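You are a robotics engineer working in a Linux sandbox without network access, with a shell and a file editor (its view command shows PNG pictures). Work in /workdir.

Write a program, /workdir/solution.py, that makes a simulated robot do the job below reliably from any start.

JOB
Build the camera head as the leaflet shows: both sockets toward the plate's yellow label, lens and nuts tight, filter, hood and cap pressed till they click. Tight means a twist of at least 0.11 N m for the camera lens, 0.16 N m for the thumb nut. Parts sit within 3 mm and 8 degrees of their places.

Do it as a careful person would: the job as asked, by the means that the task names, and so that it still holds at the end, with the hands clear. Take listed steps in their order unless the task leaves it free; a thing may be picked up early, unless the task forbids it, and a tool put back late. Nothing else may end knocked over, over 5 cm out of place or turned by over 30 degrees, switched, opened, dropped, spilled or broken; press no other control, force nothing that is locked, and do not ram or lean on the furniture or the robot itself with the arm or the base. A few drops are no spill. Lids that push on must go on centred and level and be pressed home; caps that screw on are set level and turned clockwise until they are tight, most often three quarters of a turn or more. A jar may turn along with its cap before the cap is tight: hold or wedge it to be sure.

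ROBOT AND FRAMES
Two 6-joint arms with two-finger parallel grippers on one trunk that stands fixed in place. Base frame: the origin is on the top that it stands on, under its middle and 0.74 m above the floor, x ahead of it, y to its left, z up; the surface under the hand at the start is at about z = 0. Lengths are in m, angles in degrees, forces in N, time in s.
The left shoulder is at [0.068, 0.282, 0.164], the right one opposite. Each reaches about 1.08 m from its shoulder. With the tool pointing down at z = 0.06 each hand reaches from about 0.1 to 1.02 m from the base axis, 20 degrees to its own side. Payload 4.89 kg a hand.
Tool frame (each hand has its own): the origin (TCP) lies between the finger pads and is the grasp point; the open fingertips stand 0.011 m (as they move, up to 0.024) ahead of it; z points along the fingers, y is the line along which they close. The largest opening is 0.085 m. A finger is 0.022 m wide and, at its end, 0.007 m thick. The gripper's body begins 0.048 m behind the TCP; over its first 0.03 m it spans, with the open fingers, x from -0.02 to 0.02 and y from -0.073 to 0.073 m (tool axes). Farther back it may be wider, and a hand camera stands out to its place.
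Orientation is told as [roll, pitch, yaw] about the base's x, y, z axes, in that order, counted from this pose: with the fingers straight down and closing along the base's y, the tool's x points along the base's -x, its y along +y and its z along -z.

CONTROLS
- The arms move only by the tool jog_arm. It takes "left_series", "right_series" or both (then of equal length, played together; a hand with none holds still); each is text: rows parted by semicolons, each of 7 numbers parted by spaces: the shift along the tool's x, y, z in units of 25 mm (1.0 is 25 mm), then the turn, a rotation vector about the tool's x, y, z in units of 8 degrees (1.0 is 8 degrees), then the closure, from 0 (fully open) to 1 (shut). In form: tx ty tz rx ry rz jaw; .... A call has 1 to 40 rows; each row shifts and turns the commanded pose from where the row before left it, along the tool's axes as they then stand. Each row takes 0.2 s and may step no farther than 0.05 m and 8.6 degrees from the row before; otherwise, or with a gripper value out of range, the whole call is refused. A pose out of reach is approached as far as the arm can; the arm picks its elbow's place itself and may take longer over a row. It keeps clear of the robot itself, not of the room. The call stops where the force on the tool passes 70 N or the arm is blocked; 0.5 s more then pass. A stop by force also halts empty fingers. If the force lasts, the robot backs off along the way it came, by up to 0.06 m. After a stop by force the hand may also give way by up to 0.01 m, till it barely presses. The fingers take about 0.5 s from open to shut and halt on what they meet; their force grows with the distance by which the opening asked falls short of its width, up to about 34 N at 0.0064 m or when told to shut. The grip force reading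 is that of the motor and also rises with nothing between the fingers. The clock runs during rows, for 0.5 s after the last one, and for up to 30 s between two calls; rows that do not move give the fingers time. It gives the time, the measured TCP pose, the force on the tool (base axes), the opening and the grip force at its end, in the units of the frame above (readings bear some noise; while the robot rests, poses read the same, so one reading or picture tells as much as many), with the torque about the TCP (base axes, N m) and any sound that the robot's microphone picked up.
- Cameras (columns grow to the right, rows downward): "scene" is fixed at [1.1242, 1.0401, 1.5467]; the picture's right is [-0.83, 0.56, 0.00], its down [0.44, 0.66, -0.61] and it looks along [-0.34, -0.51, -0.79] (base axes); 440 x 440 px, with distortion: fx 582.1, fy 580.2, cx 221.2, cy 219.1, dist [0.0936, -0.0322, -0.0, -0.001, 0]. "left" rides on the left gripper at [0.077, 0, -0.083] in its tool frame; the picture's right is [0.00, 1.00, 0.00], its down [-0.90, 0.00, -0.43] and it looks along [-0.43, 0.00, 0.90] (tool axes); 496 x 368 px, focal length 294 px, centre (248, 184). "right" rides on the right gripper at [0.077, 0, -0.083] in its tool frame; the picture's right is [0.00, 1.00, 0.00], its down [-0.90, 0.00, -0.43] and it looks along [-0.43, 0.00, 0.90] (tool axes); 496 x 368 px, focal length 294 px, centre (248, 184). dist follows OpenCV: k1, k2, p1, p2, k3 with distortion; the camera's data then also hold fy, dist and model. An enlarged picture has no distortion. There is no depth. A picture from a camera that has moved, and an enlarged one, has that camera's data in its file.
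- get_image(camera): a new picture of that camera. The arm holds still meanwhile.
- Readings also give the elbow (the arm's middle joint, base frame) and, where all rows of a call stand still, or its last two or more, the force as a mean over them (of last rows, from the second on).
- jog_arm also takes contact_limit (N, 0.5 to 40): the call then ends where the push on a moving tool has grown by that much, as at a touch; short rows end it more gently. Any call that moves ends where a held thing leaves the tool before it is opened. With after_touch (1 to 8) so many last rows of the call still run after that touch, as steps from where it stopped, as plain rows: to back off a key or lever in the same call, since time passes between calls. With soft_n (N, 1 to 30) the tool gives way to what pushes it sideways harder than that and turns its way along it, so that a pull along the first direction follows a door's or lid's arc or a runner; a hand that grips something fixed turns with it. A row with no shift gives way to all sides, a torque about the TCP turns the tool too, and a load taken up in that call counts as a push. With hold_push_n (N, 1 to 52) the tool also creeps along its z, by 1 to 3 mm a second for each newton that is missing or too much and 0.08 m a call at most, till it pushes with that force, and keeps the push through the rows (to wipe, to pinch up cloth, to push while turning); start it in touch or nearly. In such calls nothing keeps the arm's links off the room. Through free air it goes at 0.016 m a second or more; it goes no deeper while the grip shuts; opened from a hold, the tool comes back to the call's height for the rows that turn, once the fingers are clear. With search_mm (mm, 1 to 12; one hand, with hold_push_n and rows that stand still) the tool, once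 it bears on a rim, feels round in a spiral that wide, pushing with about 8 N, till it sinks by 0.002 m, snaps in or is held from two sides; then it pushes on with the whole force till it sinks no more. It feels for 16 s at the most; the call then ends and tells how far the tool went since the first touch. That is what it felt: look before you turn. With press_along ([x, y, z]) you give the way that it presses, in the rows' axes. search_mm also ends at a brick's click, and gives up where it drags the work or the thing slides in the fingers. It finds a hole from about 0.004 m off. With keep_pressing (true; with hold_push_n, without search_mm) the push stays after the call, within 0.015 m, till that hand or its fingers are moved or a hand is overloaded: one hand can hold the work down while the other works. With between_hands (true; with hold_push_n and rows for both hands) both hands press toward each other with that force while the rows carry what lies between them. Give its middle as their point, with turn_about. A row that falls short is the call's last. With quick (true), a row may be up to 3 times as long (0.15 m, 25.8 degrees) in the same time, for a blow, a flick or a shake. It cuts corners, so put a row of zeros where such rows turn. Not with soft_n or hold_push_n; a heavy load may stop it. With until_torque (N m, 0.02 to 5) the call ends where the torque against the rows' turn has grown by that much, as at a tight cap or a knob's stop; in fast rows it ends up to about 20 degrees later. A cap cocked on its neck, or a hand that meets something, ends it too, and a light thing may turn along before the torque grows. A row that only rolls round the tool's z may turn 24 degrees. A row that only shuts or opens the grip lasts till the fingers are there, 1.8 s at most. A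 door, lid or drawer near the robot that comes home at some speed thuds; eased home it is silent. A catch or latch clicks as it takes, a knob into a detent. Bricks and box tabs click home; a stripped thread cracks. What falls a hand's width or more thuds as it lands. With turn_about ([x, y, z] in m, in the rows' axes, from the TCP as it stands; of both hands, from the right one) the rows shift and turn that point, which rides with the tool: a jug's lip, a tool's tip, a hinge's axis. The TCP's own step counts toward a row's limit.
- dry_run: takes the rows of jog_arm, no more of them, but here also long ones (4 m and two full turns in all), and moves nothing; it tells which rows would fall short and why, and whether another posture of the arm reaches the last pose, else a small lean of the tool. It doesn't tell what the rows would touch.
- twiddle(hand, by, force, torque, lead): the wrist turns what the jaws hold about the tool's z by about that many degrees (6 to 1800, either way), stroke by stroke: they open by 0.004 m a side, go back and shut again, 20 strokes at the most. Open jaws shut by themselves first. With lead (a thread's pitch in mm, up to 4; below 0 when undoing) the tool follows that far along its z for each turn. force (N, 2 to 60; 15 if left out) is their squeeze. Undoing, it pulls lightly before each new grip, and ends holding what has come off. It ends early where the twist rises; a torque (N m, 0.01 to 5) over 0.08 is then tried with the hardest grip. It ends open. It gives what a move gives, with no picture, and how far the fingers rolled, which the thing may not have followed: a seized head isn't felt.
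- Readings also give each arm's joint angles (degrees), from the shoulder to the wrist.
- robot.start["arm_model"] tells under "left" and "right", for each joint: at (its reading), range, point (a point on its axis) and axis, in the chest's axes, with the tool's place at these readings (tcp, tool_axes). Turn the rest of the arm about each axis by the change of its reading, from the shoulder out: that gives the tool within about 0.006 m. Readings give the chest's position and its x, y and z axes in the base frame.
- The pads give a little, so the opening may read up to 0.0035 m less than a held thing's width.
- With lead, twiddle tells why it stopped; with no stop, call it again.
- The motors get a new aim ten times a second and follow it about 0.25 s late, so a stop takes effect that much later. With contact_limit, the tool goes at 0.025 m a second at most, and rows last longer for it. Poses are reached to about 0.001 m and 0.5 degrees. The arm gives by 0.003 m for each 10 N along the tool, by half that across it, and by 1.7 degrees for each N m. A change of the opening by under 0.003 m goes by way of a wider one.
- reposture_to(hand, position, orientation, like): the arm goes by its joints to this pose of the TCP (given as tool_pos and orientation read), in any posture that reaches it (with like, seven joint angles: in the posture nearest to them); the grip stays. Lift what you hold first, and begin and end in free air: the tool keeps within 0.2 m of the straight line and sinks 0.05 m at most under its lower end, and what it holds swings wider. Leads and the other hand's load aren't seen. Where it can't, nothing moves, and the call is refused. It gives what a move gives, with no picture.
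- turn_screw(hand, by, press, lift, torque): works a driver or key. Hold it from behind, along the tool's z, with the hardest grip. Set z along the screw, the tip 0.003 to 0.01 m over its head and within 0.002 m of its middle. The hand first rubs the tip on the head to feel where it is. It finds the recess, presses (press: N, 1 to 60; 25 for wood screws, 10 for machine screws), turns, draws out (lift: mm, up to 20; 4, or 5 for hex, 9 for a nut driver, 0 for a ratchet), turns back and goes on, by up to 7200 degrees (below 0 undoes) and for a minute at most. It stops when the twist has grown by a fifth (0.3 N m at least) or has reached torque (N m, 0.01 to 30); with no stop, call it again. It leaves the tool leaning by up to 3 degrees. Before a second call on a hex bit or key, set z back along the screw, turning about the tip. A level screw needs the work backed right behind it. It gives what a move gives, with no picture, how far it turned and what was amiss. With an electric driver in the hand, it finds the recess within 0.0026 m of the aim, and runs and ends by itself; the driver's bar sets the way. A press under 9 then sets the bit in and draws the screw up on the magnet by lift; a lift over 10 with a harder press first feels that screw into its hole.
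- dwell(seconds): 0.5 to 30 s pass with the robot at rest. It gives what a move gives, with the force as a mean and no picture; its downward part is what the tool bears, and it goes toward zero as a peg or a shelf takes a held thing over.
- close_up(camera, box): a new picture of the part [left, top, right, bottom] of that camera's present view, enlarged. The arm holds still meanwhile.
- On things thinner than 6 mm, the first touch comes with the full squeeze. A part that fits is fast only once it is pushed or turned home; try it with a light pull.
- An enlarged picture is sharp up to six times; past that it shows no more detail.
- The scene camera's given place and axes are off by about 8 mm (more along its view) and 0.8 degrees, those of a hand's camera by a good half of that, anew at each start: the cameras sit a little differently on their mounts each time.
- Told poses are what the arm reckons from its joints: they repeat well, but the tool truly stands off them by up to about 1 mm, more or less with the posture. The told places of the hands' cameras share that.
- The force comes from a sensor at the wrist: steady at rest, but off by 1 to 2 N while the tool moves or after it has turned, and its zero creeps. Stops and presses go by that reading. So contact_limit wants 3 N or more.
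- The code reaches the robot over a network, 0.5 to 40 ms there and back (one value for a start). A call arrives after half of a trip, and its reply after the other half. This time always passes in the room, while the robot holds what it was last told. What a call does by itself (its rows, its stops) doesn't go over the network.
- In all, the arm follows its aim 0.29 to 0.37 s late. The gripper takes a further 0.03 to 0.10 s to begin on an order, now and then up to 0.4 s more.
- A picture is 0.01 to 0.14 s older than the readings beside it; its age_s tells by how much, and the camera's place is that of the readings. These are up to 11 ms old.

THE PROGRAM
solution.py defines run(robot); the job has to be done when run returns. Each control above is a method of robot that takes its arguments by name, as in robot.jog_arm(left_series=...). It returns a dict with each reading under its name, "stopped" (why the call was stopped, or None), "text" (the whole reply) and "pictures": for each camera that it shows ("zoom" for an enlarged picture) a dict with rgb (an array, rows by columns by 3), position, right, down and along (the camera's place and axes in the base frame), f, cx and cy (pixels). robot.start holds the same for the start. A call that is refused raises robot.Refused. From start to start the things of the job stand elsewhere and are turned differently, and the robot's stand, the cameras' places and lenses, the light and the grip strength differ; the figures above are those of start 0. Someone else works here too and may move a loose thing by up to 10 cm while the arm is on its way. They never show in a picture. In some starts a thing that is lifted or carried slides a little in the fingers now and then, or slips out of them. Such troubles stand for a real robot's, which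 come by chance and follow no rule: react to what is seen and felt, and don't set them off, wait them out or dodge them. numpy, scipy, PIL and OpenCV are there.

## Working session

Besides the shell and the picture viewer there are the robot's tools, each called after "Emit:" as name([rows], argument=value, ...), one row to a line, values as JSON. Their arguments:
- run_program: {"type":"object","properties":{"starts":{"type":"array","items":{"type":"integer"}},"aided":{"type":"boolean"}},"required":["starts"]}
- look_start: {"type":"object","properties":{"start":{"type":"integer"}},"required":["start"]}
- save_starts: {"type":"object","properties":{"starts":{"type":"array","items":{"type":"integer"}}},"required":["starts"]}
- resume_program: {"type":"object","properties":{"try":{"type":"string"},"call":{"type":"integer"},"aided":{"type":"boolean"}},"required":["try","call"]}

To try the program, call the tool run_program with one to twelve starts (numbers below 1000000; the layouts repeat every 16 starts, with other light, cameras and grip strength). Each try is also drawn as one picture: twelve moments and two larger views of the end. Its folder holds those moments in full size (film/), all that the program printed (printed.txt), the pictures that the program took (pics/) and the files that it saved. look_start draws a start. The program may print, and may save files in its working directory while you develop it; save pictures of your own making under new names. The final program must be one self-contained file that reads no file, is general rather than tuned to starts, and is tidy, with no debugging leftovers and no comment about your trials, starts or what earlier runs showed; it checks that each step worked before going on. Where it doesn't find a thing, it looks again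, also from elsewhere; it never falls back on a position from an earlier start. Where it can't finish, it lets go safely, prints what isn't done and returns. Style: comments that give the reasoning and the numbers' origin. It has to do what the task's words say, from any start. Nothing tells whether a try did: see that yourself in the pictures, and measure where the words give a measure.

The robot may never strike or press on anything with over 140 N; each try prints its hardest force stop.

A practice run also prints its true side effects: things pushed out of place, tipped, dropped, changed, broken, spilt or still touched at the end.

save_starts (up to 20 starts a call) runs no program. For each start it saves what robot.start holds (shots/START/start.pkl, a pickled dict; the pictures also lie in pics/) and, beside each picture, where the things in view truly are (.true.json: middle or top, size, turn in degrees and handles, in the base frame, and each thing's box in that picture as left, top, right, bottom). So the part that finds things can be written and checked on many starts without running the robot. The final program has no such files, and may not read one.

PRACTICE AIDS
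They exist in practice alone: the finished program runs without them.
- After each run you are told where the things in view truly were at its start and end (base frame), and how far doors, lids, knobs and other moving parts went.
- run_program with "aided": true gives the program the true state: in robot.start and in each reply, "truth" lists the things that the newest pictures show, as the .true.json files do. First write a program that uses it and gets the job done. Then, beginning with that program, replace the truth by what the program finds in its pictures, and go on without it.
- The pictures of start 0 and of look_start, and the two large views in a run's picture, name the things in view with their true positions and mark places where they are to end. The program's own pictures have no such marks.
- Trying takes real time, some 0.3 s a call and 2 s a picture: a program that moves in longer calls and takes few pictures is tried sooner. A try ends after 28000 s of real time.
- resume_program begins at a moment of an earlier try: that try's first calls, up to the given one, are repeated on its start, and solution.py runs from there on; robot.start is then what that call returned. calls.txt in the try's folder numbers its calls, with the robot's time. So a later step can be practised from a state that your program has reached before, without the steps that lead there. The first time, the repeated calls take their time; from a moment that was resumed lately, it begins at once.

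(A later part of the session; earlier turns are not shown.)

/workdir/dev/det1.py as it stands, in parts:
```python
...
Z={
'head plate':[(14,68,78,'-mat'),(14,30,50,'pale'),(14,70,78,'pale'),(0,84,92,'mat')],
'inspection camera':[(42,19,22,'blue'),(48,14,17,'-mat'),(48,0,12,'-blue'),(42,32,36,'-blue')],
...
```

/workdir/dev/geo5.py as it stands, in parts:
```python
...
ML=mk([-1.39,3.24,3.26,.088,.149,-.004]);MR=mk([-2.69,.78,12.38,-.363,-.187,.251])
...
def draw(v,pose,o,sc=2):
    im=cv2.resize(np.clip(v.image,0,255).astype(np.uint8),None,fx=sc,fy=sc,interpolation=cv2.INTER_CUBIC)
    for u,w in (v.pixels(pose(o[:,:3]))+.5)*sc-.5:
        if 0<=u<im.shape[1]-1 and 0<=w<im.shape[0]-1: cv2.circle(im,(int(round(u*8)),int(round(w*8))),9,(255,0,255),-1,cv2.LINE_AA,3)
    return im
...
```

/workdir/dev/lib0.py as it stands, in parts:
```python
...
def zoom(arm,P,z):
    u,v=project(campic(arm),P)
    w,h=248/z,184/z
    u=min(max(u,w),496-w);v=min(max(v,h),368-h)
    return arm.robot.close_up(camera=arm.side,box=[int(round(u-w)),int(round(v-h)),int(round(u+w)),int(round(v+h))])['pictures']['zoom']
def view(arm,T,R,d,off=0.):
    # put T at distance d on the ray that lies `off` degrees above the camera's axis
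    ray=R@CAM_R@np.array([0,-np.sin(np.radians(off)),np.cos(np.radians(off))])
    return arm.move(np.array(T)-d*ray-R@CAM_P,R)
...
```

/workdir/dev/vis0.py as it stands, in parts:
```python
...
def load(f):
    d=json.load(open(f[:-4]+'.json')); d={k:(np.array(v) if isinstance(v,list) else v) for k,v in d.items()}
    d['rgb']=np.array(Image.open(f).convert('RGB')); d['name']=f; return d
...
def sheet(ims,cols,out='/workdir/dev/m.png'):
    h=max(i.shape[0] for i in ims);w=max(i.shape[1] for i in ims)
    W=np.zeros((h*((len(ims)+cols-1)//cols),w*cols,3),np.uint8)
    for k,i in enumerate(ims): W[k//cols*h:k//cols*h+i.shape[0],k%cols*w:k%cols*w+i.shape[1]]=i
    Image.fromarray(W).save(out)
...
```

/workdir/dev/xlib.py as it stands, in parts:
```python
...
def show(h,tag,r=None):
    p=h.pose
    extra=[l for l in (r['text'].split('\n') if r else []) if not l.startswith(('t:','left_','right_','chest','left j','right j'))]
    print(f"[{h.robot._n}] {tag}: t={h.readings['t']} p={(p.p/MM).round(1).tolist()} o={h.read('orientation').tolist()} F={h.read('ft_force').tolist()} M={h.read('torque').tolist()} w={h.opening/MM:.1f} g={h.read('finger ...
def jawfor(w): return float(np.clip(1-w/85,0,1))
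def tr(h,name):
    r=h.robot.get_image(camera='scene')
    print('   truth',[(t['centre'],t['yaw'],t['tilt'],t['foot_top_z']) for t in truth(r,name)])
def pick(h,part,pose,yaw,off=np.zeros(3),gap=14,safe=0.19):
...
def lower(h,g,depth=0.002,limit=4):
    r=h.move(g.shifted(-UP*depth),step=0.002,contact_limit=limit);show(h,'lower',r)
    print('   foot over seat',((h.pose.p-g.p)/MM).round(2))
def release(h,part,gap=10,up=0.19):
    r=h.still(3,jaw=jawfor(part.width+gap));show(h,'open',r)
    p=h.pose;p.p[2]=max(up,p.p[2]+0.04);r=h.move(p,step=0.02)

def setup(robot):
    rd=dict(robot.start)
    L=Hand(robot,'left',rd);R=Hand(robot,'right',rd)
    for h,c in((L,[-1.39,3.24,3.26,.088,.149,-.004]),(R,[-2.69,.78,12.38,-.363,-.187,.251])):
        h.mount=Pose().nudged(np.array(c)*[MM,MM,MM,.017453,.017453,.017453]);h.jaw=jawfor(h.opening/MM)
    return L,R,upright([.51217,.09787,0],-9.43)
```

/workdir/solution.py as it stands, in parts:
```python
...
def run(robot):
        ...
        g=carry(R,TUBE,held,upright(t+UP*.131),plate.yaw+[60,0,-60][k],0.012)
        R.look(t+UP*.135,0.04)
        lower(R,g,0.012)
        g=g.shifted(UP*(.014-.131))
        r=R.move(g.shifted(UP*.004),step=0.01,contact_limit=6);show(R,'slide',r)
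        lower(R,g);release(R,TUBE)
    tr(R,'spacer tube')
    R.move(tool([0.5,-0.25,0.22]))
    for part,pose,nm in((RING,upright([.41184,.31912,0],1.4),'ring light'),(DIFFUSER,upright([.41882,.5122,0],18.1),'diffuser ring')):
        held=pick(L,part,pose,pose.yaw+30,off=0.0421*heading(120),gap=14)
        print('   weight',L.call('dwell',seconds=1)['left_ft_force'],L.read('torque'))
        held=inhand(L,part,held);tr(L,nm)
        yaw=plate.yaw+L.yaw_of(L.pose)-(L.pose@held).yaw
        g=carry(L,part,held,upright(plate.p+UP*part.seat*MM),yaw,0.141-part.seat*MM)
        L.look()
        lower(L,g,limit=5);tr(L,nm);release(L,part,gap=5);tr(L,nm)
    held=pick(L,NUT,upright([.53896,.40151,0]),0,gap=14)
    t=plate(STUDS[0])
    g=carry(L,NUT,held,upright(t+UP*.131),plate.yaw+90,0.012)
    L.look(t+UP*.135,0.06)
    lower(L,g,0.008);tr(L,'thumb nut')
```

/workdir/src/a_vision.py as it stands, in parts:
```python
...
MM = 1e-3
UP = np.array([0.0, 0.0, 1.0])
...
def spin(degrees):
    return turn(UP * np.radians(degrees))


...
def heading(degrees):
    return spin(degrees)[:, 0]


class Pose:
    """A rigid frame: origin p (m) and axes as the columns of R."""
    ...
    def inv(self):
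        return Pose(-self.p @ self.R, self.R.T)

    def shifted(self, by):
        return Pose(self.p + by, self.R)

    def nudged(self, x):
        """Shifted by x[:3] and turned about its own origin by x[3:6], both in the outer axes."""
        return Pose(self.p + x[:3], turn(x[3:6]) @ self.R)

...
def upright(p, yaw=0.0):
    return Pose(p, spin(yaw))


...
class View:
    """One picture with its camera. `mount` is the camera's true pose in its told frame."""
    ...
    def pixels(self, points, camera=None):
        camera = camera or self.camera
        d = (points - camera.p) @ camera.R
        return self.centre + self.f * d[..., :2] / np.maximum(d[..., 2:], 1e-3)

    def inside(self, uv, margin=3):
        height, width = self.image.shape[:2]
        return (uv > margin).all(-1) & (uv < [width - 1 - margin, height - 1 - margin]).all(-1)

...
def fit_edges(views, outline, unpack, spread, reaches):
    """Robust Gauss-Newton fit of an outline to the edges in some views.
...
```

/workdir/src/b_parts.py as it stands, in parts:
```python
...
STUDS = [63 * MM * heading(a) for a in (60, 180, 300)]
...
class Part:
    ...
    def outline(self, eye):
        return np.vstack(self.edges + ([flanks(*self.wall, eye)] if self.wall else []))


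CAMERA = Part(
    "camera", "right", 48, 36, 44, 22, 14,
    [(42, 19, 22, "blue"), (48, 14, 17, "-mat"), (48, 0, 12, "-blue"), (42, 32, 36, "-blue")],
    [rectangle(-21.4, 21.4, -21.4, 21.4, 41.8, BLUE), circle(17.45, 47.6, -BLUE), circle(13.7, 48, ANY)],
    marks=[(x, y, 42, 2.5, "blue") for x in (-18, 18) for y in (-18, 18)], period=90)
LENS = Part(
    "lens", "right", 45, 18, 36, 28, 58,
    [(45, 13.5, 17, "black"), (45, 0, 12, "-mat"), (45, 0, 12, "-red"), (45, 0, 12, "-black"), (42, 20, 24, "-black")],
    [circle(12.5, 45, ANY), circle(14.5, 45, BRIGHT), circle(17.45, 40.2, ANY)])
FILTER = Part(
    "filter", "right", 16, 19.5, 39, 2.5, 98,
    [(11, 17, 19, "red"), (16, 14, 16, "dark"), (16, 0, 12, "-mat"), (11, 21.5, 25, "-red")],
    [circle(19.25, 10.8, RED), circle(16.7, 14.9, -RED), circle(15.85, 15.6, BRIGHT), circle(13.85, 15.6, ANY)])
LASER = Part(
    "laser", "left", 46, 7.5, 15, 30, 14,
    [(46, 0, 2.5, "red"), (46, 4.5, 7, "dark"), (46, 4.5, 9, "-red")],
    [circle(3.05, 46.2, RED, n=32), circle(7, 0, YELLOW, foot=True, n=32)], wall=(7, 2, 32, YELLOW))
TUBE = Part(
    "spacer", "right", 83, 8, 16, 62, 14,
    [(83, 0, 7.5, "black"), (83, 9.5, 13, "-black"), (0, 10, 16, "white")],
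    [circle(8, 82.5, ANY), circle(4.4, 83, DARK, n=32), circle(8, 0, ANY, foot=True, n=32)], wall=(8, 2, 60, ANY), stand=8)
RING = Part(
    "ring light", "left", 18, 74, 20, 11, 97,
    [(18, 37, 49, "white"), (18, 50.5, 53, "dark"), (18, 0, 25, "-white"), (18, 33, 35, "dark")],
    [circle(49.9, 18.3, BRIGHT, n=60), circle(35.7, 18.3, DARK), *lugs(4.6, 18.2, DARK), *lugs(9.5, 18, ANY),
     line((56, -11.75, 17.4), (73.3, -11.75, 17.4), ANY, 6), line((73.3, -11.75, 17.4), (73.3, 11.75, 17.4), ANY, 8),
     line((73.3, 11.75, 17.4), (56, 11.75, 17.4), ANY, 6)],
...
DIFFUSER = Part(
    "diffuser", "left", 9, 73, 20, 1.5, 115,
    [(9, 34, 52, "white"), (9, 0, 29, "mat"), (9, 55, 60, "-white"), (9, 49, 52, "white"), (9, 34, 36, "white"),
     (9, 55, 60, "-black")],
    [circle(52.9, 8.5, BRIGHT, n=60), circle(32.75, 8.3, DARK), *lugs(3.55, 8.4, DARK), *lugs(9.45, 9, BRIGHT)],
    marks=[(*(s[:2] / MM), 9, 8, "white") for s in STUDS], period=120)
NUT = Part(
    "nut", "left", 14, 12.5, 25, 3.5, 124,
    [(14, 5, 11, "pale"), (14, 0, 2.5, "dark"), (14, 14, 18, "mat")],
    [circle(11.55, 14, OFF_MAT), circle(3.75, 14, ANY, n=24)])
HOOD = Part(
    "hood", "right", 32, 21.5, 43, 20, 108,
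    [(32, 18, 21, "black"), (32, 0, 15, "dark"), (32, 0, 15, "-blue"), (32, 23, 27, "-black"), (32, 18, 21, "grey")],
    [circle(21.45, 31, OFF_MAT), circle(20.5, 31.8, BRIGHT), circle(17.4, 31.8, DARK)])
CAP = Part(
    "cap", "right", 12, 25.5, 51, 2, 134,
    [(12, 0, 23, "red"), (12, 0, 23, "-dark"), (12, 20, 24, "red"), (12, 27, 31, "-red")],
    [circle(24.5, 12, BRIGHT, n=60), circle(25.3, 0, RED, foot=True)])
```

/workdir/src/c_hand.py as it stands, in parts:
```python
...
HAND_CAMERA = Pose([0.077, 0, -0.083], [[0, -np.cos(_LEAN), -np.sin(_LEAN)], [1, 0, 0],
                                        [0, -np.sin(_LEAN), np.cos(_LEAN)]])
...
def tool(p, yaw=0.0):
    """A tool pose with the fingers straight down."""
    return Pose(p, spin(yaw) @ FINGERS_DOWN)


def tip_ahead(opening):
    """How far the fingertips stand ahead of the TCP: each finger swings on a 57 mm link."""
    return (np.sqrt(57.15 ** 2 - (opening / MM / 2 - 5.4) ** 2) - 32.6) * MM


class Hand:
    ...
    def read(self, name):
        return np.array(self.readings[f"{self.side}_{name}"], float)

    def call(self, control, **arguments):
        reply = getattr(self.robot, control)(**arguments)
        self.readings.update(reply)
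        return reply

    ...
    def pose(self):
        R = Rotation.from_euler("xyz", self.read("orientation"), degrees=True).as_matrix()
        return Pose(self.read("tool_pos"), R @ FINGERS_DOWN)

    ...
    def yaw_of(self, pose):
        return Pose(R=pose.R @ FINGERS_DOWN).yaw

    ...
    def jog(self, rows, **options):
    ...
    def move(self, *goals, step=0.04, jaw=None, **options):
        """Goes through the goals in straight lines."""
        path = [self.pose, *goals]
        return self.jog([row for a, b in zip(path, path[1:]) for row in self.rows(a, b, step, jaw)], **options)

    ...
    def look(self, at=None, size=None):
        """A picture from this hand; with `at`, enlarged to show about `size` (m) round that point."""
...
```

View /workdir/dev/m.png

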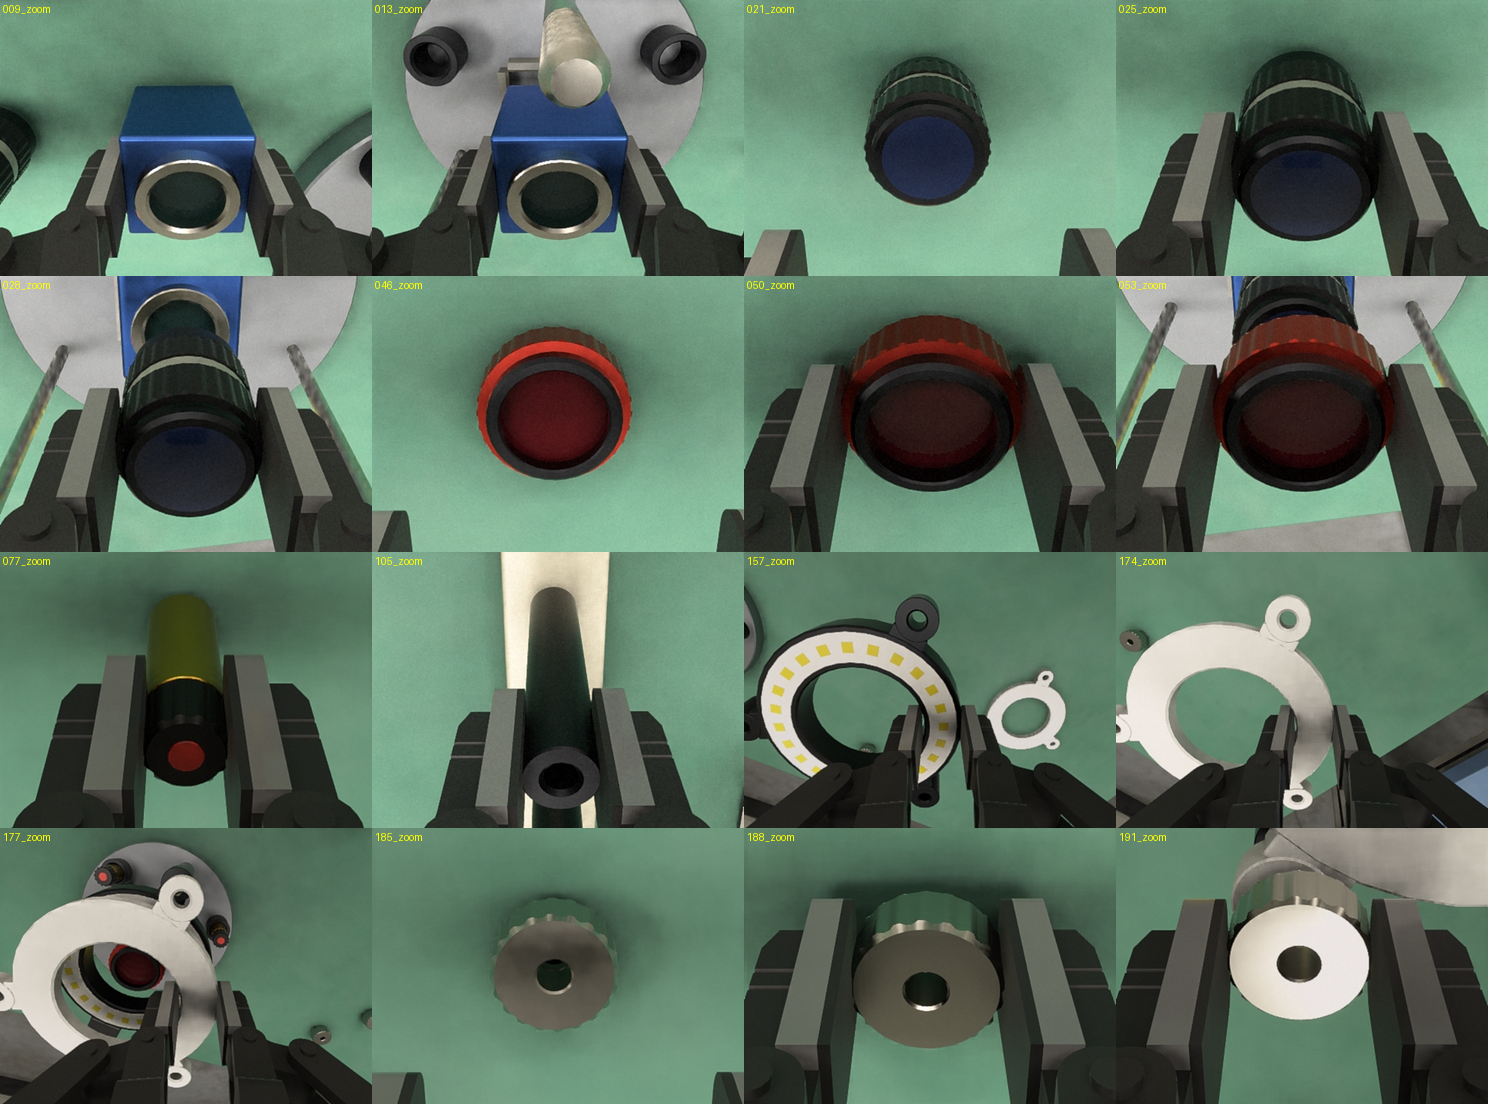

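```bash
cd /workdir && cat >> src/a_vision.py <<'EOF'


def scan(view, outline, poses, blur):
    """How well an outline lies on edges, 0 to 1, at each of many like poses; `blur` (mm) suits their spacing."""
    middle = poses[len(poses) // 2]
    points = outline(middle.inv()(view.camera.p))
    points = points[((view.camera.p - middle(points[:, :3])) * (points[:, 6:9] @ middle.R.T)).sum(1) > 0]
    R, p = np.array([pose.R for pose in poses]), np.array([pose.p for pose in poses])
    places = points[:, :3] @ R.transpose(0, 2, 1) + p[:, None]
    uv = view.pixels(places)
    along = view.pixels(places + 0.1 * MM * points[:, 3:6] @ R.transpose(0, 2, 1)) - uv
    sigma = max(0.8, blur * MM * view.f / np.linalg.norm(middle.p - view.camera.p))
    inward = 1.5 * sigma * along[..., ::-1] * [1, -1] / (np.linalg.norm(along, axis=2, keepdims=True) + 1e-12)
    image = cv2.GaussianBlur(view.image, (0, 0), sigma)
    inner, outer = (cv2.remap(image, at.astype(np.float32), None, cv2.INTER_LINEAR, borderMode=cv2.BORDER_REPLICATE)
                    for at in (uv + inward, uv - inward))
    step, colour = inner - outer, points[:, 9:]
    rise = np.where(colour.any(1), np.maximum((step * colour).sum(2), 0), np.linalg.norm(step, axis=2) / 2)
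    return (rise / (rise + 25) * view.inside(uv)).mean(1)
EOF
cat > dev/ih1.py <<'EOF'
import sys,json,glob,time;sys.path.insert(0,'dev')
exec(open('dev/geo5.py').read().split("if __name__")[0])
def slid(held,x,ringlike):
    # x: shift along tool x,y,z and turn about tool x,y,z round the middle of the contact
    pivot=Pose([0,0,0.018])
    if ringlike: held=held@Pose(R=spin(np.degrees(x[0]/0.042)));x=np.r_[0,x[1:]]
    return pivot@Pose().nudged(x)@pivot.inv()@held
def measure(v,part,held):
    T=v.told@HAND_CAMERA.inv()
    rl=part in (RING,DIFFUSER)
    t0=time.time()
    pit=np.radians(np.arange(-12,12.1,1.5 if part.height>60 or rl else 4))
    xs=[np.array([dx*MM,0,dz*MM,0,a,0]) for dx in np.arange(-9,9.1,1.5) for a in pit for dz in np.arange(-6,12.1,1.5)]
    poses=[T@slid(held,x,rl) for x in xs]
    s=scan(v,part.outline,poses,0.7)
    t1=time.time()
    res=[]
    for i in np.argsort(-s)[:4]:
        x,sh=fit_edges([v],part.outline,lambda x,v:(T@slid(held,xs[i]+x,rl),v.camera),[3*MM,1*MM,3*MM,.02,.08,.01],(1.5,1,.5,.4))
        res.append((sh,xs[i]+x))
        print('   ',round(s[i],2),(xs[i]/[MM,MM,MM,.01745,.01745,.01745]).round(1),'->',((xs[i]+x)/[MM,MM,MM,.01745,.01745,.01745]).round(2),round(sh,2))
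    print(part.name,round(t1-t0,2),round(time.time()-t1,2))
    sh,x=max(res,key=lambda r:r[0])
    P=T@slid(held,x,rl)
    return draw(v,P,part.outline(P.inv()(v.camera.p)),0.75)
A='runs/008_start14/pics/';B='runs/009_start14/pics/'
def H(part,yaw=0,off=0):
    z=part.tips*MM+tip_ahead(part.width*MM)
    return tool(off*heading(120)+z*UP,yaw).inv()
if __name__=='__main__':
  out=[]
  for f,M,part,h in [(A+'013',MR,CAMERA,H(CAMERA)),(A+'028',MR,LENS,H(LENS)),(A+'053',MR,FILTER,H(FILTER)),(B+'080',ML,LASER,H(LASER)),(B+'109',MR,TUBE,H(TUBE)),(B+'160',ML,RING,H(RING,30,.042)),(B+'177',ML,DIFFUSER,H(DIFFUSER,30,.042)),(B+'191',ML,NUT,H(NUT))]:
    v=View(load(f+'_zoom.png'),np.ones(3),M)
    out.append(measure(v,part,h))
  sheet(out,4)
EOF
python3 dev/ih1.py
```

```text
    0.46 [0. 0. 0. 0. 0. 0.] -> [-0.44  0.31 -0.22  0.16 -0.35 -0.05] 0.63
    0.45 [ 3.   0.  -1.5  0.   4.   0. ] -> [ 0.97  0.38 -0.46 -0.24  1.62 -0.09] 0.44
    0.44 [-1.5  0.   1.5  0.   0.   0. ] -> [-0.48  0.33 -0.21  0.1  -0.42 -0.01] 0.64
    0.44 [-3.   0.   1.5  0.  -4.   0. ] -> [-0.57  0.34 -0.16  0.06 -0.53  0.02] 0.64
camera 0.13 0.05
    0.33 [ 1.5  0.  -6.   0.   4.   0. ] -> [ 2.08  0.   -5.77 -0.35  4.78  0.  ] 0.23
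    0.33 [ 1.5  0.  -6.   0.   8.   0. ] -> [ 1.67  0.1  -5.59 -0.44  8.22  0.01] 0.26
    0.33 [ 1.5  0.  -6.   0.   0.   0. ] -> [-1.68  0.05 -2.06  0.82 -2.69  0.01] 0.48
    0.33 [ -6.    0.    1.5   0.  -12.    0. ] -> [-4.26  0.39  1.2  -0.42 -8.36 -0.01] 0.48
lens 0.1 0.06
    0.3 [ 0.  0.  0.  0. -8.  0.] -> [ 0.28  0.33  0.17 -0.44 -7.1  -0.01] 0.39
    0.3 [ 1.5  0.  -1.5  0.  -4.   0. ] -> [ 0.26  0.32  0.09 -0.49 -6.5  -0.01] 0.4
    0.29 [ 3.  0. -3.  0. -4.  0.] -> [ 0.46  0.33  0.1  -0.27 -7.66 -0.  ] 0.44
    0.29 [-1.5  0.   1.5  0.  -8.   0. ] -> [ 0.17  0.32  0.17 -0.43 -6.49 -0.01] 0.4
filter 0.13 0.07
    0.61 [ 1.5  0.  -1.5  0.   0.   0. ] -> [ 0.72 -0.01 -0.79  0.32 -0.11  0.  ] 0.8
    0.61 [0. 0. 0. 0. 0. 0.] -> [ 0.59 -0.01 -0.61  0.35 -0.03  0.  ] 0.8
    0.6 [-6.  0.  9.  0.  4.  0.] -> [-0.13  0.04  0.34  0.17  0.31 -0.  ] 0.73
    0.6 [-4.5  0.   6.   0.   4.   0. ] -> [ 0.17 -0.01 -0.04  0.4   0.21 -0.  ] 0.72
laser 0.06 0.04
    0.51 [-1.5  0.   3.   0.   1.5  0. ] -> [-1.37  0.4   2.5   0.03  1.45 -0.  ] 0.81
    0.51 [-3.   0.   4.5  0.   1.5  0. ] -> [-1.39  0.41  2.52  0.03  1.46 -0.  ] 0.81
    0.51 [-3.   0.   4.5  0.   3.   0. ] -> [-1.39  0.41  2.52  0.03  1.46 -0.  ] 0.81
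    0.5 [-4.5  0.   6.   0.   3.   0. ] -> [-1.4   0.41  2.54  0.03  1.47 -0.  ] 0.81
spacer 0.21 0.04
    0.43 [0.  0.  1.5 0.  0.  0. ] -> [-0.08  0.14  1.27  0.05  0.07 -0.25] 0.71
    0.42 [0.  0.  1.5 0.  1.5 0. ] -> [-0.08  0.14  1.27  0.05  0.08 -0.24] 0.71
    0.42 [ 0.   0.   1.5  0.  -1.5  0. ] -> [-0.09  0.14  1.27  0.05  0.06 -0.25] 0.71
    0.4 [0. 0. 3. 0. 0. 0.] -> [-0.09  0.14  1.28  0.06  0.07 -0.25] 0.71
ring light 0.39 0.06
    0.47 [-1.5  0.   1.5  0.  -1.5  0. ] -> [-2.09  0.33  1.   -0.46 -0.57  0.36] 0.69
    0.47 [-1.5  0.   3.   0.  -3.   0. ] -> [-2.09  0.33  1.02 -0.45 -0.58  0.35] 0.69
    0.47 [-3.   0.   3.   0.  -1.5  0. ] -> [-2.1   0.33  1.01 -0.45 -0.57  0.35] 0.68
    0.46 [-1.5  0.   3.   0.  -1.5  0. ] -> [-2.09  0.33  1.02 -0.45 -0.58  0.35] 0.69
diffuser 0.27 0.05
    0.53 [ 0.  0.  6.  0. -4.  0.] -> [-0.48  0.04  6.28 -1.06 -0.15 -0.  ] 0.6
    0.53 [-1.5  0.   7.5  0.  -8.   0. ] -> [-0.96  0.03  6.88 -1.02 -0.69 -0.  ] 0.6
    0.53 [-1.5  0.   7.5  0.  -4.   0. ] -> [-0.79  0.03  6.67 -1.04 -0.45 -0.  ] 0.6
    0.52 [0. 0. 6. 0. 0. 0.] -> [-0.39  0.04  6.17 -1.07  0.02  0.  ] 0.6
nut 0.06 0.04
```

View /workdir/dev/m.png

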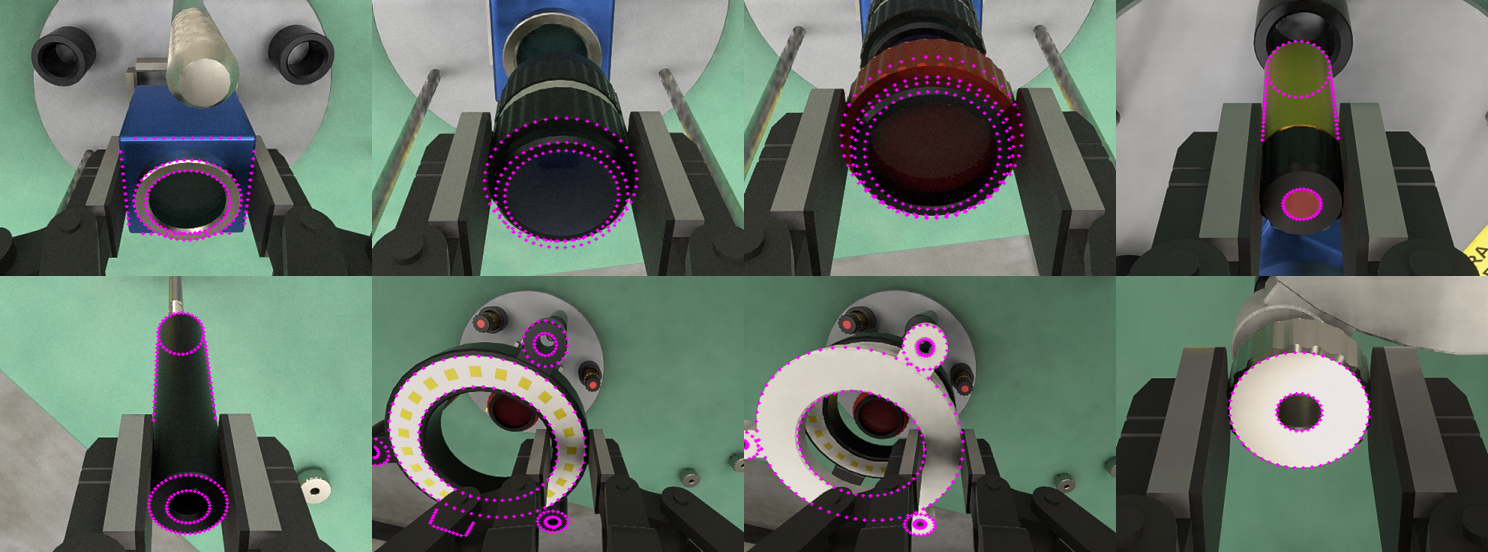

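```bash
cd /workdir && cat > dev/x4.py <<'EOF'
def slid(held,x,ringlike):
    pivot=Pose([0,0,0.018])
    if ringlike: held=held@Pose(R=spin(np.degrees(x[0]/0.042)));x=np.r_[0,x[1:]]
    return pivot@Pose().nudged(x)@pivot.inv()@held
def measure(h,part,held):
    pose=h.pose@held
    v=h.look(pose.p+UP*part.height*MM*.5,(2*part.radius+18+part.height*.5)*MM)
    T=v.told@HAND_CAMERA.inv()
    rl=part in (RING,DIFFUSER)
    pit=np.radians(np.arange(-12,12.1,1.5 if part.height>60 or rl else 4))
    xs=[np.array([dx*MM,0,dz*MM,0,a,0]) for dx in np.arange(-9,9.1,1.5) for a in pit for dz in np.arange(-6,12.1,1.5)]
    s=scan(v,part.outline,[T@slid(held,x,rl) for x in xs],0.7)
    res=[]
    for i in np.argsort(-s)[:4]:
        x,sh=fit_edges([v],part.outline,lambda x,v:(T@slid(held,xs[i]+x,rl),v.camera),[3*MM,1*MM,3*MM,.02,.08,.01],(1.5,1,.5,.4))
        res.append((sh,xs[i]+x))
    sh,x=max(res,key=lambda r:r[0])
    print('   measure',part.name,(x/[MM,MM,MM,.01745,.01745,.01745]).round(2),round(sh,2),'told-pose',((T.p-h.pose.p)/MM).round(2))
    return slid(held,x,rl)
def put(h,part,held,target,yaw,above,use=True):
    R=tool([0,0,0],yaw).R
    g=Pose(target.p-R@held.p,R)
    z=0.16+held.p[2]
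    h.move(Pose([*h.pose.p[:2],z],h.pose.R),Pose([*g.p[:2],z],R),g.shifted(UP*(above+.006)),step=0.03)
    new=measure(h,part,held)
    if use: held=new
    if part.marks: g=target@held.inv()
    else: g=Pose(target.p-R@held.p,R)
    h.move(g.shifted(UP*above),step=0.01)
    show(h,'over');print('   aim',(g.p/MM).round(1))
    return g
def run(robot):
    L,R,plate=setup(robot)
    L.look();R.look()
    part=DIFFUSER;pose=upright([.41882,.5122,0],18.1)
    held=pick(L,part,pose,pose.yaw+30,off=0.0421*heading(120),gap=14)
    yaw=plate.yaw+L.yaw_of(L.pose)-(L.pose@held).yaw
    g=put(L,part,held,upright(plate.p+UP*part.seat*MM,plate.yaw),yaw,0.137-part.seat*MM)
    lower(L,g,limit=5);release(L,part,gap=5);tr(L,'diffuser ring')
    held=pick(L,NUT,upright([.53896,.40151,0]),0,gap=14)
    t=plate(STUDS[0])
    g=put(L,NUT,held,upright(t+UP*.131),plate.yaw+150,0.006)
    lower(L,g,0.008);tr(L,'thumb nut')
    roll=lambda d,dz,j:[0,0,dz/25,0,0,d/8,j]
    J=jawfor(25+8)
    for k in range(9):
        r=L.jog([roll(22,22/360,1)]*14,until_torque=0.1);show(L,'stroke',r);tr(L,'thumb nut')
        if r['stopped']: break
        r=L.jog([roll(0,0,J)]+[roll(-22,0,J)]*14+[roll(0,0,1)]);show(L,'back',r)
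    r=L.call('twiddle',hand='left',by=720,force=30,torque=0.2,lead=1.0);show(L,'twiddle',r);print({k:v for k,v in r.items() if not k.startswith(('left_','right_','chest','truth','text'))})
    L.jaw=jawfor(L.opening/MM)
    release(L,NUT);tr(L,'thumb nut');tr(L,'head plate')
EOF
cat src/a_vision.py src/b_parts.py src/c_hand.py src/d_cal.py dev/xlib.py dev/x4.py > solution.py; python3 -c "
import json
for t in json.load(open('shots/14/pics/000_scene.true.json'))['things']: print(t['name'],t['centre'],t['yaw'])"
```

```text
head plate [0.512, 0.097, 0.065] 81.0
inspection camera [0.484, -0.042, 0.024] 99.0
line laser [0.57, 0.227, 0.023] 114.0
line laser [0.516, 0.238, 0.023] 60.0
spacer tube [0.4, -0.225, 0.05] 90.0
spacer tube [0.4, -0.17, 0.05] 90.0
spacer tube [0.4, -0.115, 0.05] 90.0
ring light [0.413, 0.318, 0.009] 91.0
diffuser ring [0.41, 0.508, 0.005] 108.0
camera lens [0.493, -0.128, 0.023] 101.0
lens filter [0.477, -0.227, 0.008] 91.0
lens hood [0.632, -0.233, 0.016] 115.0
lens cap [0.604, -0.127, 0.006] 71.0
thumb nut [0.539, 0.4, 0.007] 60.0
thumb nut [0.65, 0.322, 0.007] 93.0
thumb nut [0.587, 0.35, 0.007] 91.0
```

Emit:
resume_program(try="runs/009_start14", call=146, aided=true)

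```text
start 14: the program ran to its end; ended at 402 s after 33 calls; force stops 0; side effects: none; picture: runs/010_start14/film.png
truly, at the start (base frame, m): head plate middle [0.512, 0.097, 0.065], turned 81.0 degrees; inspection camera middle [0.484, -0.042, 0.024], turned 99.0 degrees; line laser middle [0.57, 0.227, 0.023], turned 114.0 degrees; line laser middle [0.516, 0.238, 0.023], turned 60.0 degrees; spacer tube middle [0.4, -0.225, 0.05], turned 90.0 degrees; spacer tube middle [0.4, -0.17, 0.05], turned 90.0 degrees; spacer tube middle [0.4, -0.115, 0.05], turned 90.0 degrees; ring light middle [0.413, 0.318, 0.009], turned 91.0 degrees; diffuser ring middle [0.41, 0.508, 0.005], turned 108.0 degrees; camera lens middle [0.493, -0.128, 0.023], turned 101.0 degrees; lens filter middle [0.477, -0.227, 0.008], turned 91.0 degrees; lens hood middle [0.632, -0.233, 0.016], turned 115.0 degrees; lens cap middle [0.604, -0.127, 0.006], turned 71.0 degrees; thumb nut middle [0.539, 0.4, 0.007], turned 60.0 degrees; thumb nut middle [0.65, 0.322, 0.007], turned 93.0 degrees; thumb nut middle [0.587, 0.35, 0.007], turned 91.0 degrees
truly, at the end (base frame, m): head plate middle [0.512, 0.097, 0.065], turned 81.0 degrees; inspection camera middle [0.519, 0.096, 0.038], turned 81.0 degrees; line laser middle [0.489, 0.156, 0.037], turned 46.0 degrees; line laser middle [0.472, 0.049, 0.037], turned 131.0 degrees; spacer tube middle [0.552, 0.146, 0.056], turned 51.0 degrees; spacer tube middle [0.45, 0.108, 0.056], turned 81.0 degrees; spacer tube middle [0.534, 0.038, 0.056], turned 21.0 degrees; ring light middle [0.513, 0.096, 0.106], turned 81.0 degrees; diffuser ring middle [0.502, 0.099, 0.12], turned 81.0 degrees; camera lens middle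 [0.512, 0.098, 0.081], turned 71.0 degrees; lens filter middle [0.512, 0.098, 0.106], turned 82.0 degrees; lens hood middle [0.632, -0.233, 0.016], turned 115.0 degrees; lens cap middle [0.604, -0.127, 0.006], turned 71.0 degrees; thumb nut middle [0.552, 0.146, 0.134], turned 95.0 degrees; thumb nut middle [0.65, 0.322, 0.007], turned 93.0 degrees; thumb nut middle [0.587, 0.35, 0.007], turned 91.0 degrees
.9, 135.6, 141.2] o=[-0.7, 0.3, 23.9] F=[0.1, -0.1, 1.4] M=[-0.1, 0.0, 0.06] w=20.8 g=21.7 
   foot over seat [-0.69 -0.68 -1.43]
[14] open: t=337.9 p=[494.9, 136.0, 140.3] o=[-0.7, 0.3, 23.9] F=[-0.6, 0.0, 0.4] M=[-0.01, -0.08, -0.03] w=25.1 g=0.0 
   truth [([0.502, 0.099, 0.12], 81.0, 0, [0.115, 0.124])]
nut search 0.92 fit [ 5.3924e+02  4.0178e+02 -5.0000e-02] 0.0 0.92 moved [ 0.3  0.3 -0. ]
[19] down: t=344.0 p=[539.6, 401.5, 27.9] o=[-0.1, -0.2, -0.4] F=[-0.9, -1.1, 0.3] M=[0.15, -0.12, 0.03] w=39.3 g=0.1 
[20] shut: t=345.7 p=[539.6, 401.5, 27.8] o=[-0.1, -0.2, -0.4] F=[-0.5, -1.0, 0.6] M=[0.12, -0.06, 0.03] w=24.8 g=22.1 
   inhand nut [0.19 0.48 1.22] [-1.11  0.3  -0.  ] 0.71 held [ 0.46  0.33 27.84]
[22] lift: t=347.6 p=[539.3, 401.3, 189.6] o=[-0.1, 0.3, 0.1] F=[-0.8, -0.9, 0.2] M=[0.12, -0.11, 0.0] w=24.8 g=21.5 
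   measure nut [-0.45 -0.31 -1.04  0.68 -0.19 -0.  ] 0.6 told-pose [-0.22  0.88  0.49]
[25] over: t=353.2 p=[552.4, 146.4, 163.7] o=[0.2, 0.1, 140.7] F=[2.6, 3.3, 0.0] M=[-0.43, 0.31, -0.14] w=24.8 g=21.9 
   aim [552.1 146.4 157.8]
[26] lower: t=354.9 p=[552.1, 146.5, 155.6] o=[0.2, 0.1, 140.7] F=[0.5, 0.3, 0.2] M=[-0.01, 0.03, 0.02] w=24.8 g=22.4 stopped in row 6 (left hand): the force on the tool changed by as much as was asked; the commanded pose now lies on the row's line, as far along as the tool got
   foot over seat [-0.04  0.06 -2.21]
   truth [([0.552, 0.146, 0.137], -159.0, 0, [0.13, 0.144]), ([0.65, 0.322, 0.007], 93.0, 0, [0.0, 0.014]), ([0.587, 0.35, 0.007], 91.0, 0, [0.0, 0.014])]
[28] stroke: t=356.7 p=[552.2, 146.4, 155.3] o=[0.0, -0.1, 34.6] F=[-2.5, -2.2, 0.8] M=[0.25, -0.33, 0.07] w=24.8 g=21.6 stopped in row 6 (left hand): the torque grew by the amount asked; the commanded pose is now the measured one
   truth [([0.552, 0.146, 0.136], 95.0, 0, [0.129, 0.143]), ([0.65, 0.322, 0.007], 93.0, 0, [0.0, 0.014]), ([0.587, 0.35, 0.007], 91.0, 0, [0.0, 0.014])]
[30] twiddle: t=399.1 p=[552.4, 146.1, 152.9] o=[0.2, 0.0, -145.4] F=[-6.6, -8.4, 0.0] M=[1.06, -0.8, 0.29] w=38.0 g=0.0 fingers rolled: 720.0 | strokes: 5
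{'stopped': None, 't': 399.1, 'fingers rolled': 720.0, 'strokes': 5, 'pictures': {}}
[31] open: t=400.3 p=[552.4, 146.1, 152.9] o=[0.2, 0.0, -145.4] F=[-6.7, -8.2, 0.4] M=[1.04, -0.82, 0.29] w=34.7 g=0.0 
   truth [([0.552, 0.146, 0.134], 95.0, 0, [0.127, 0.141]), ([0.65, 0.322, 0.007], 93.0, 0, [0.0, 0.014]), ([0.587, 0.35, 0.007], 91.0, 0, [0.0, 0.014])]
   truth [([0.512, 0.097, 0.065], 81.0, 0, [0.0, 0.131])]
```

```bash
cd /workdir && head -14 runs/010_start14/printed.txt | cut -c1-330; cat runs/010_start14/calls.txt | tail -22 | tr '\n' ';'; python3 - <<'EOF'
import json,glob
for f in sorted(glob.glob('runs/010_start14/pics/*zoom.json'))[-3:]: print(f,open(f).read().replace('\n','').replace('  ',''))
EOF
```

```text
diffuser search 0.91 fit [ 4.1867e+02  5.1226e+02 -1.9000e-01] 17.94 0.87 moved [-0.1  0.1 -0.2]
[6] down: t=324.1 p=[387.8, 540.1, 26.0] o=[0.2, 0.0, 48.1] F=[1.3, 0.6, -0.4] M=[-0.07, 0.13, -0.03] w=34.0 g=0.1 
[7] shut: t=325.8 p=[387.7, 540.2, 26.0] o=[-0.3, -0.1, 48.1] F=[0.4, 0.7, 0.1] M=[-0.04, 0.08, -0.04] w=21.1 g=21.6 
   inhand diffuser [ 0.11  1.03 -0.85] [ 0.02 -0.28  0.59] 0.75 held [  0.15 -41.57  26.41]
[9] lift: t=327.6 p=[387.3, 539.8, 189.6] o=[0.2, 0.1, 47.5] F=[1.2, 0.8, -0.9] M=[-0.09, 0.17, -0.06] w=21.1 g=22.0 
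   measure diffuser [-2.22 -0.01  1.46 -0.26 -0.59  0.11] 0.68 told-pose [-0.25  0.83  0.68]
[12] over: t=333.0 p=[496.4, 136.8, 164.6] o=[-0.6, 0.2, 23.8] F=[0.2, 0.5, -0.7] M=[-0.04, 0.05, 0.01] w=20.8 g=21.3 
   aim [495.6 136.3 142.6]
[13] lower: t=336.0 p=[494.9, 135.6, 141.2] o=[-0.7, 0.3, 23.9] F=[0.1, -0.1, 1.4] M=[-0.1, 0.0, 0.06] w=20.8 g=21.7 
   foot over seat [-0.69 -0.68 -1.43]
[14] open: t=337.9 p=[494.9, 136.0, 140.3] o=[-0.7, 0.3, 23.9] F=[-0.6, 0.0, 0.4] M=[-0.01, -0.08, -0.03] w=25.1 g=0.0 
   truth [([0.502, 0.099, 0.12], 81.0, 0, [0.115, 0.124])]
nut search 0.92 fit [ 5.3924e+02  4.0178e+02 -5.0000e-02] 0.0 0.92 moved [ 0.3  0.3 -0. ]
[19] down: t=344.0 p=[539.6, 401.5, 27.9] o=[-0.1, -0.2, -0.4] F=[-0.9, -1.1, 0.3] M=[0.15, -0.12, 0.03] w=39.3 g=0.1 
158 336.0 s jog_arm;159 337.9 s jog_arm;160 339.1 s jog_arm;161 339.1 s get_image;162 342.1 s jog_arm;163 342.2 s close_up;164 344.0 s jog_arm;165 345.7 s jog_arm;166 345.7 s close_up;167 347.6 s jog_arm;168 352.2 s jog_arm;169 352.2 s close_up;170 353.2 s jog_arm;171 354.9 s jog_arm;172 354.9 s get_image;173 356.7 s jog_arm;174 356.7 s get_image;175 399.1 s twiddle;176 400.3 s jog_arm;177 401.6 s jog_arm;178 401.6 s get_image;179 401.6 s get_image;runs/010_start14/pics/188_zoom.json {"position": [0.4609, 0.4016, 0.1714], "right": [-0.0063, 1.0, 0.0036], "down": [0.9051, 0.0042, 0.4254], "along": [0.4253, 0.0059, -0.905], "f": 1193.6, "cx": 243.9, "cy": 192.1, "age_s": 0.042}
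runs/010_start14/pics/191_zoom.json {"position": [0.4621, 0.4033, 0.1111], "right": [0.0094, 1.0, -0.0015], "down": [0.9018, -0.0078, 0.432], "along": [0.432, -0.0055, -0.9018], "f": 990.6, "cx": 236.2, "cy": 6.9, "age_s": 0.037}
runs/010_start14/pics/194_zoom.json {"position": [0.6106, 0.0995, 0.255], "right": [-0.6392, -0.769, -0.0037], "down": [-0.6956, 0.5761, 0.4292], "along": [-0.3279, 0.277, -0.9032], "f": 921.6, "cx": 238.6, "cy": 25.5, "age_s": 0.045}
```

```bash
cd /workdir && python3 - <<'EOF'
s=open('dev/x4.py').read()
s=s[:s.index('def run(robot):')]+'''def run(robot):
    L,R,plate=setup(robot)
    L.look();R.look()
    print(robot.start.keys())
    t=plate(STUDS[0])
    J=jawfor(25+8)
    g=tool(t+UP*(0.127+.0275)-np.array([-.00023,.00085,.0006]),150)
    L.move(g.shifted(UP*.04),jaw=J);L.move(g,step=0.01);show(L,'at');print(L.read('joint angles'))
    roll=lambda d,dz,j:[0,0,dz/25,0,0,d/8,j]
    for k in range(2):
        r=L.jog([roll(0,0,1)]+[roll(22,22/360,1)]*14+[roll(0,0,1),roll(0,0,J)]+[roll(-22,0,J)]*14);show(L,'stroke',r);print(L.read('joint angles'));tr(L,'thumb nut')
    r=L.call('twiddle',hand='left',by=900,force=30,torque=0.2,lead=1.0);show(L,'twiddle',r);print({k:v for k,v in r.items() if not k.startswith(('left_','right_','chest','truth','text'))})
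    L.jaw=jawfor(L.opening/MM)
    release(L,NUT);tr(L,'thumb nut');tr(L,'head plate')
    L.move(tool([0.5,0.4,0.25]))
    for part,p,nm,touch in((HOOD,[.632,-.232,0],'lens hood',.114),(CAP,[.604,-.126,0],'lens cap',.142)):
        held=pick(R,part,upright(p),0,gap=14,safe=0.22)
        g=put(R,part,held,upright(plate.p+UP*touch),plate.yaw,0.008,use=False)
        R.look(plate.p+UP*touch,0.1)
        lower(R,g,0.012);tr(R,nm)
        for k in range(4):
            r=R.jog([[0,0,0.04,0,0,0,1]]*2);show(R,'press',r);tr(R,nm)
            if 'snap' in r['text']: break
        release(R,part,up=0.24);tr(R,nm)
        R.look(plate.p+UP*.13,0.12)
'''
open('dev/x5.py','w').write(s)
EOF
cat src/a_vision.py src/b_parts.py src/c_hand.py src/d_cal.py dev/xlib.py dev/x5.py > solution.py
```

```text
(no output)
```

Emit:
resume_program(try="runs/010_start14", call=177, aided=true)

```text
start 14: the program ran to its end; ended at 434 s after 62 calls; force stops 0; side effects: none; picture: runs/011_start14/film.png
truly, at the start (base frame, m): head plate middle [0.512, 0.097, 0.065], turned 81.0 degrees; inspection camera middle [0.484, -0.042, 0.024], turned 99.0 degrees; line laser middle [0.57, 0.227, 0.023], turned 114.0 degrees; line laser middle [0.516, 0.238, 0.023], turned 60.0 degrees; spacer tube middle [0.4, -0.225, 0.05], turned 90.0 degrees; spacer tube middle [0.4, -0.17, 0.05], turned 90.0 degrees; spacer tube middle [0.4, -0.115, 0.05], turned 90.0 degrees; ring light middle [0.413, 0.318, 0.009], turned 91.0 degrees; diffuser ring middle [0.41, 0.508, 0.005], turned 108.0 degrees; camera lens middle [0.493, -0.128, 0.023], turned 101.0 degrees; lens filter middle [0.477, -0.227, 0.008], turned 91.0 degrees; lens hood middle [0.632, -0.233, 0.016],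 turned 115.0 degrees; lens cap middle [0.604, -0.127, 0.006], turned 71.0 degrees; thumb nut middle [0.539, 0.4, 0.007], turned 60.0 degrees; thumb nut middle [0.65, 0.322, 0.007], turned 93.0 degrees; thumb nut middle [0.587, 0.35, 0.007], turned 91.0 degrees
truly, at the end (base frame, m): head plate middle [0.512, 0.097, 0.065], turned 81.0 degrees; inspection camera middle [0.52, 0.096, 0.038], turned 81.0 degrees; line laser middle [0.49, 0.156, 0.037], turned 45.0 degrees; line laser middle [0.472, 0.049, 0.037], turned 131.0 degrees; spacer tube middle [0.552, 0.145, 0.056], turned 50.0 degrees; spacer tube middle [0.45, 0.108, 0.056], turned 81.0 degrees; spacer tube middle [0.534, 0.038, 0.056], turned 21.0 degrees; ring light middle [0.513, 0.097, 0.106], turned 81.0 degrees; diffuser ring middle [0.579, 0.142, 0.05], turned -93.0 degrees; camera lens middle [0.513, 0.097, 0.081], turned 71.0 degrees; lens filter middle [0.513, 0.097, 0.106], turned 82.0 degrees; lens hood middle [0.513, 0.097, 0.126], turned 105.0 degrees; lens cap middle [0.513, 0.097, 0.141], turned 70.0 degrees; thumb nut middle [0.539, 0.4, 0.007], turned 60.0 degrees; thumb nut middle [0.65, 0.322, 0.007], turned 93.0 degrees; thumb nut middle [0.587, 0.35, 0.007], turned 91.0 degrees
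 10.3] M=[-0.03, 0.02, 0.01] w=42.9 g=21.2 
   truth [([0.513, 0.097, 0.126], 105.0, 0, [0.109, 0.142])]
[34] press: t=407.6 p=[512.7, 97.5, 150.8] o=[0.2, -0.1, -9.5] F=[-1.8, -1.3, 13.0] M=[-0.05, 0.03, 0.04] w=42.9 g=22.3 
   truth [([0.513, 0.097, 0.126], 105.0, 0, [0.109, 0.142])]
[36] open: t=409.5 p=[512.6, 97.4, 150.8] o=[0.2, 0.0, -9.5] F=[-0.2, 0.3, -0.6] M=[-0.04, -0.03, 0.0] w=52.8 g=0.0 
   truth [([0.512, 0.097, 0.126], 105.0, 0, [0.11, 0.142])]
cap search 0.98 fit [ 6.0212e+02 -1.2590e+02  1.0000e-02] -0.0 0.27 moved [-1.9  0.1  0. ]
[42] down: t=416.3 p=[602.2, -125.1, 23.1] o=[-0.2, 0.0, 0.2] F=[0.1, 0.2, -0.3] M=[-0.01, 0.01, 0.02] w=64.7 g=0.1 
[43] shut: t=417.9 p=[602.2, -125.1, 23.0] o=[-0.1, 0.0, 0.0] F=[0.5, -0.2, -0.1] M=[0.04, 0.07, 0.02] w=50.8 g=21.4 
   inhand cap [0.6  1.53 1.23] [ 0.27 -1.84  0.  ] 0.49 held [ 0.08 -0.76 22.99]
[45] lift: t=420.0 p=[602.4, -125.8, 220.0] o=[-0.1, 0.0, 0.0] F=[0.7, 0.6, -0.7] M=[-0.09, 0.1, 0.0] w=50.8 g=21.8 
   measure cap [-1.53  0.72 -2.12  0.14 -6.68  0.  ] 0.39 told-pose [-0.09  0.5  -0.48]
[48] over: t=424.0 p=[512.2, 98.2, 172.8] o=[0.1, -0.1, -9.3] F=[-0.1, -0.3, -0.4] M=[0.05, -0.01, 0.02] w=50.8 g=21.4 
   aim [512.4  98.6 165. ]
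[50] lower: t=426.1 p=[512.4, 98.0, 161.5] o=[0.1, -0.1, -9.8] F=[-0.6, -0.2, -0.1] M=[-0.02, -0.07, -0.01] w=50.8 g=21.5 stopped in row 8 (right hand): the force on the tool changed by as much as was asked; the commanded pose now lies on the row's line, as far along as the tool got
   foot over seat [ 0.02 -0.61 -3.49]
   truth [([0.514, 0.098, 0.145], 62.0, 5, [0.136, 0.154])]
[52] press: t=427.2 p=[512.3, 97.8, 160.8] o=[0.0, 0.0, -9.8] F=[-0.6, -0.8, 1.4] M=[-0.01, 0.0, 0.0] w=50.8 g=21.2 
   truth [([0.514, 0.098, 0.145], 62.0, 5, [0.136, 0.153])]
[54] press: t=428.2 p=[512.5, 97.9, 158.9] o=[0.1, -0.2, -9.8] F=[-0.9, -0.7, 2.4] M=[-0.03, -0.09, -0.02] w=50.8 g=21.4 
   truth [([0.514, 0.098, 0.143], 63.0, 6, [0.133, 0.152])]
[56] press: t=429.3 p=[512.6, 98.3, 157.5] o=[0.2, -0.2, -9.8] F=[-1.0, -0.7, 3.6] M=[0.0, -0.07, 0.0] w=50.5 g=21.4 
   truth [([0.514, 0.098, 0.141], 63.0, 2, [0.134, 0.148])]
[58] press: t=430.4 p=[512.8, 98.4, 157.3] o=[0.2, -0.2, -9.8] F=[-1.7, -1.3, 6.2] M=[0.01, -0.1, -0.01] w=50.5 g=21.6 
   truth [([0.514, 0.098, 0.141], 63.0, 1, [0.134, 0.148])]
[60] open: t=432.2 p=[512.8, 98.4, 157.5] o=[0.2, -0.3, -9.8] F=[-0.5, -0.4, 0.0] M=[0.06, -0.07, 0.01] w=61.1 g=0.1 
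   truth [([0.513, 0.097, 0.141], 70.0, 0, [0.135, 0.147])]
```

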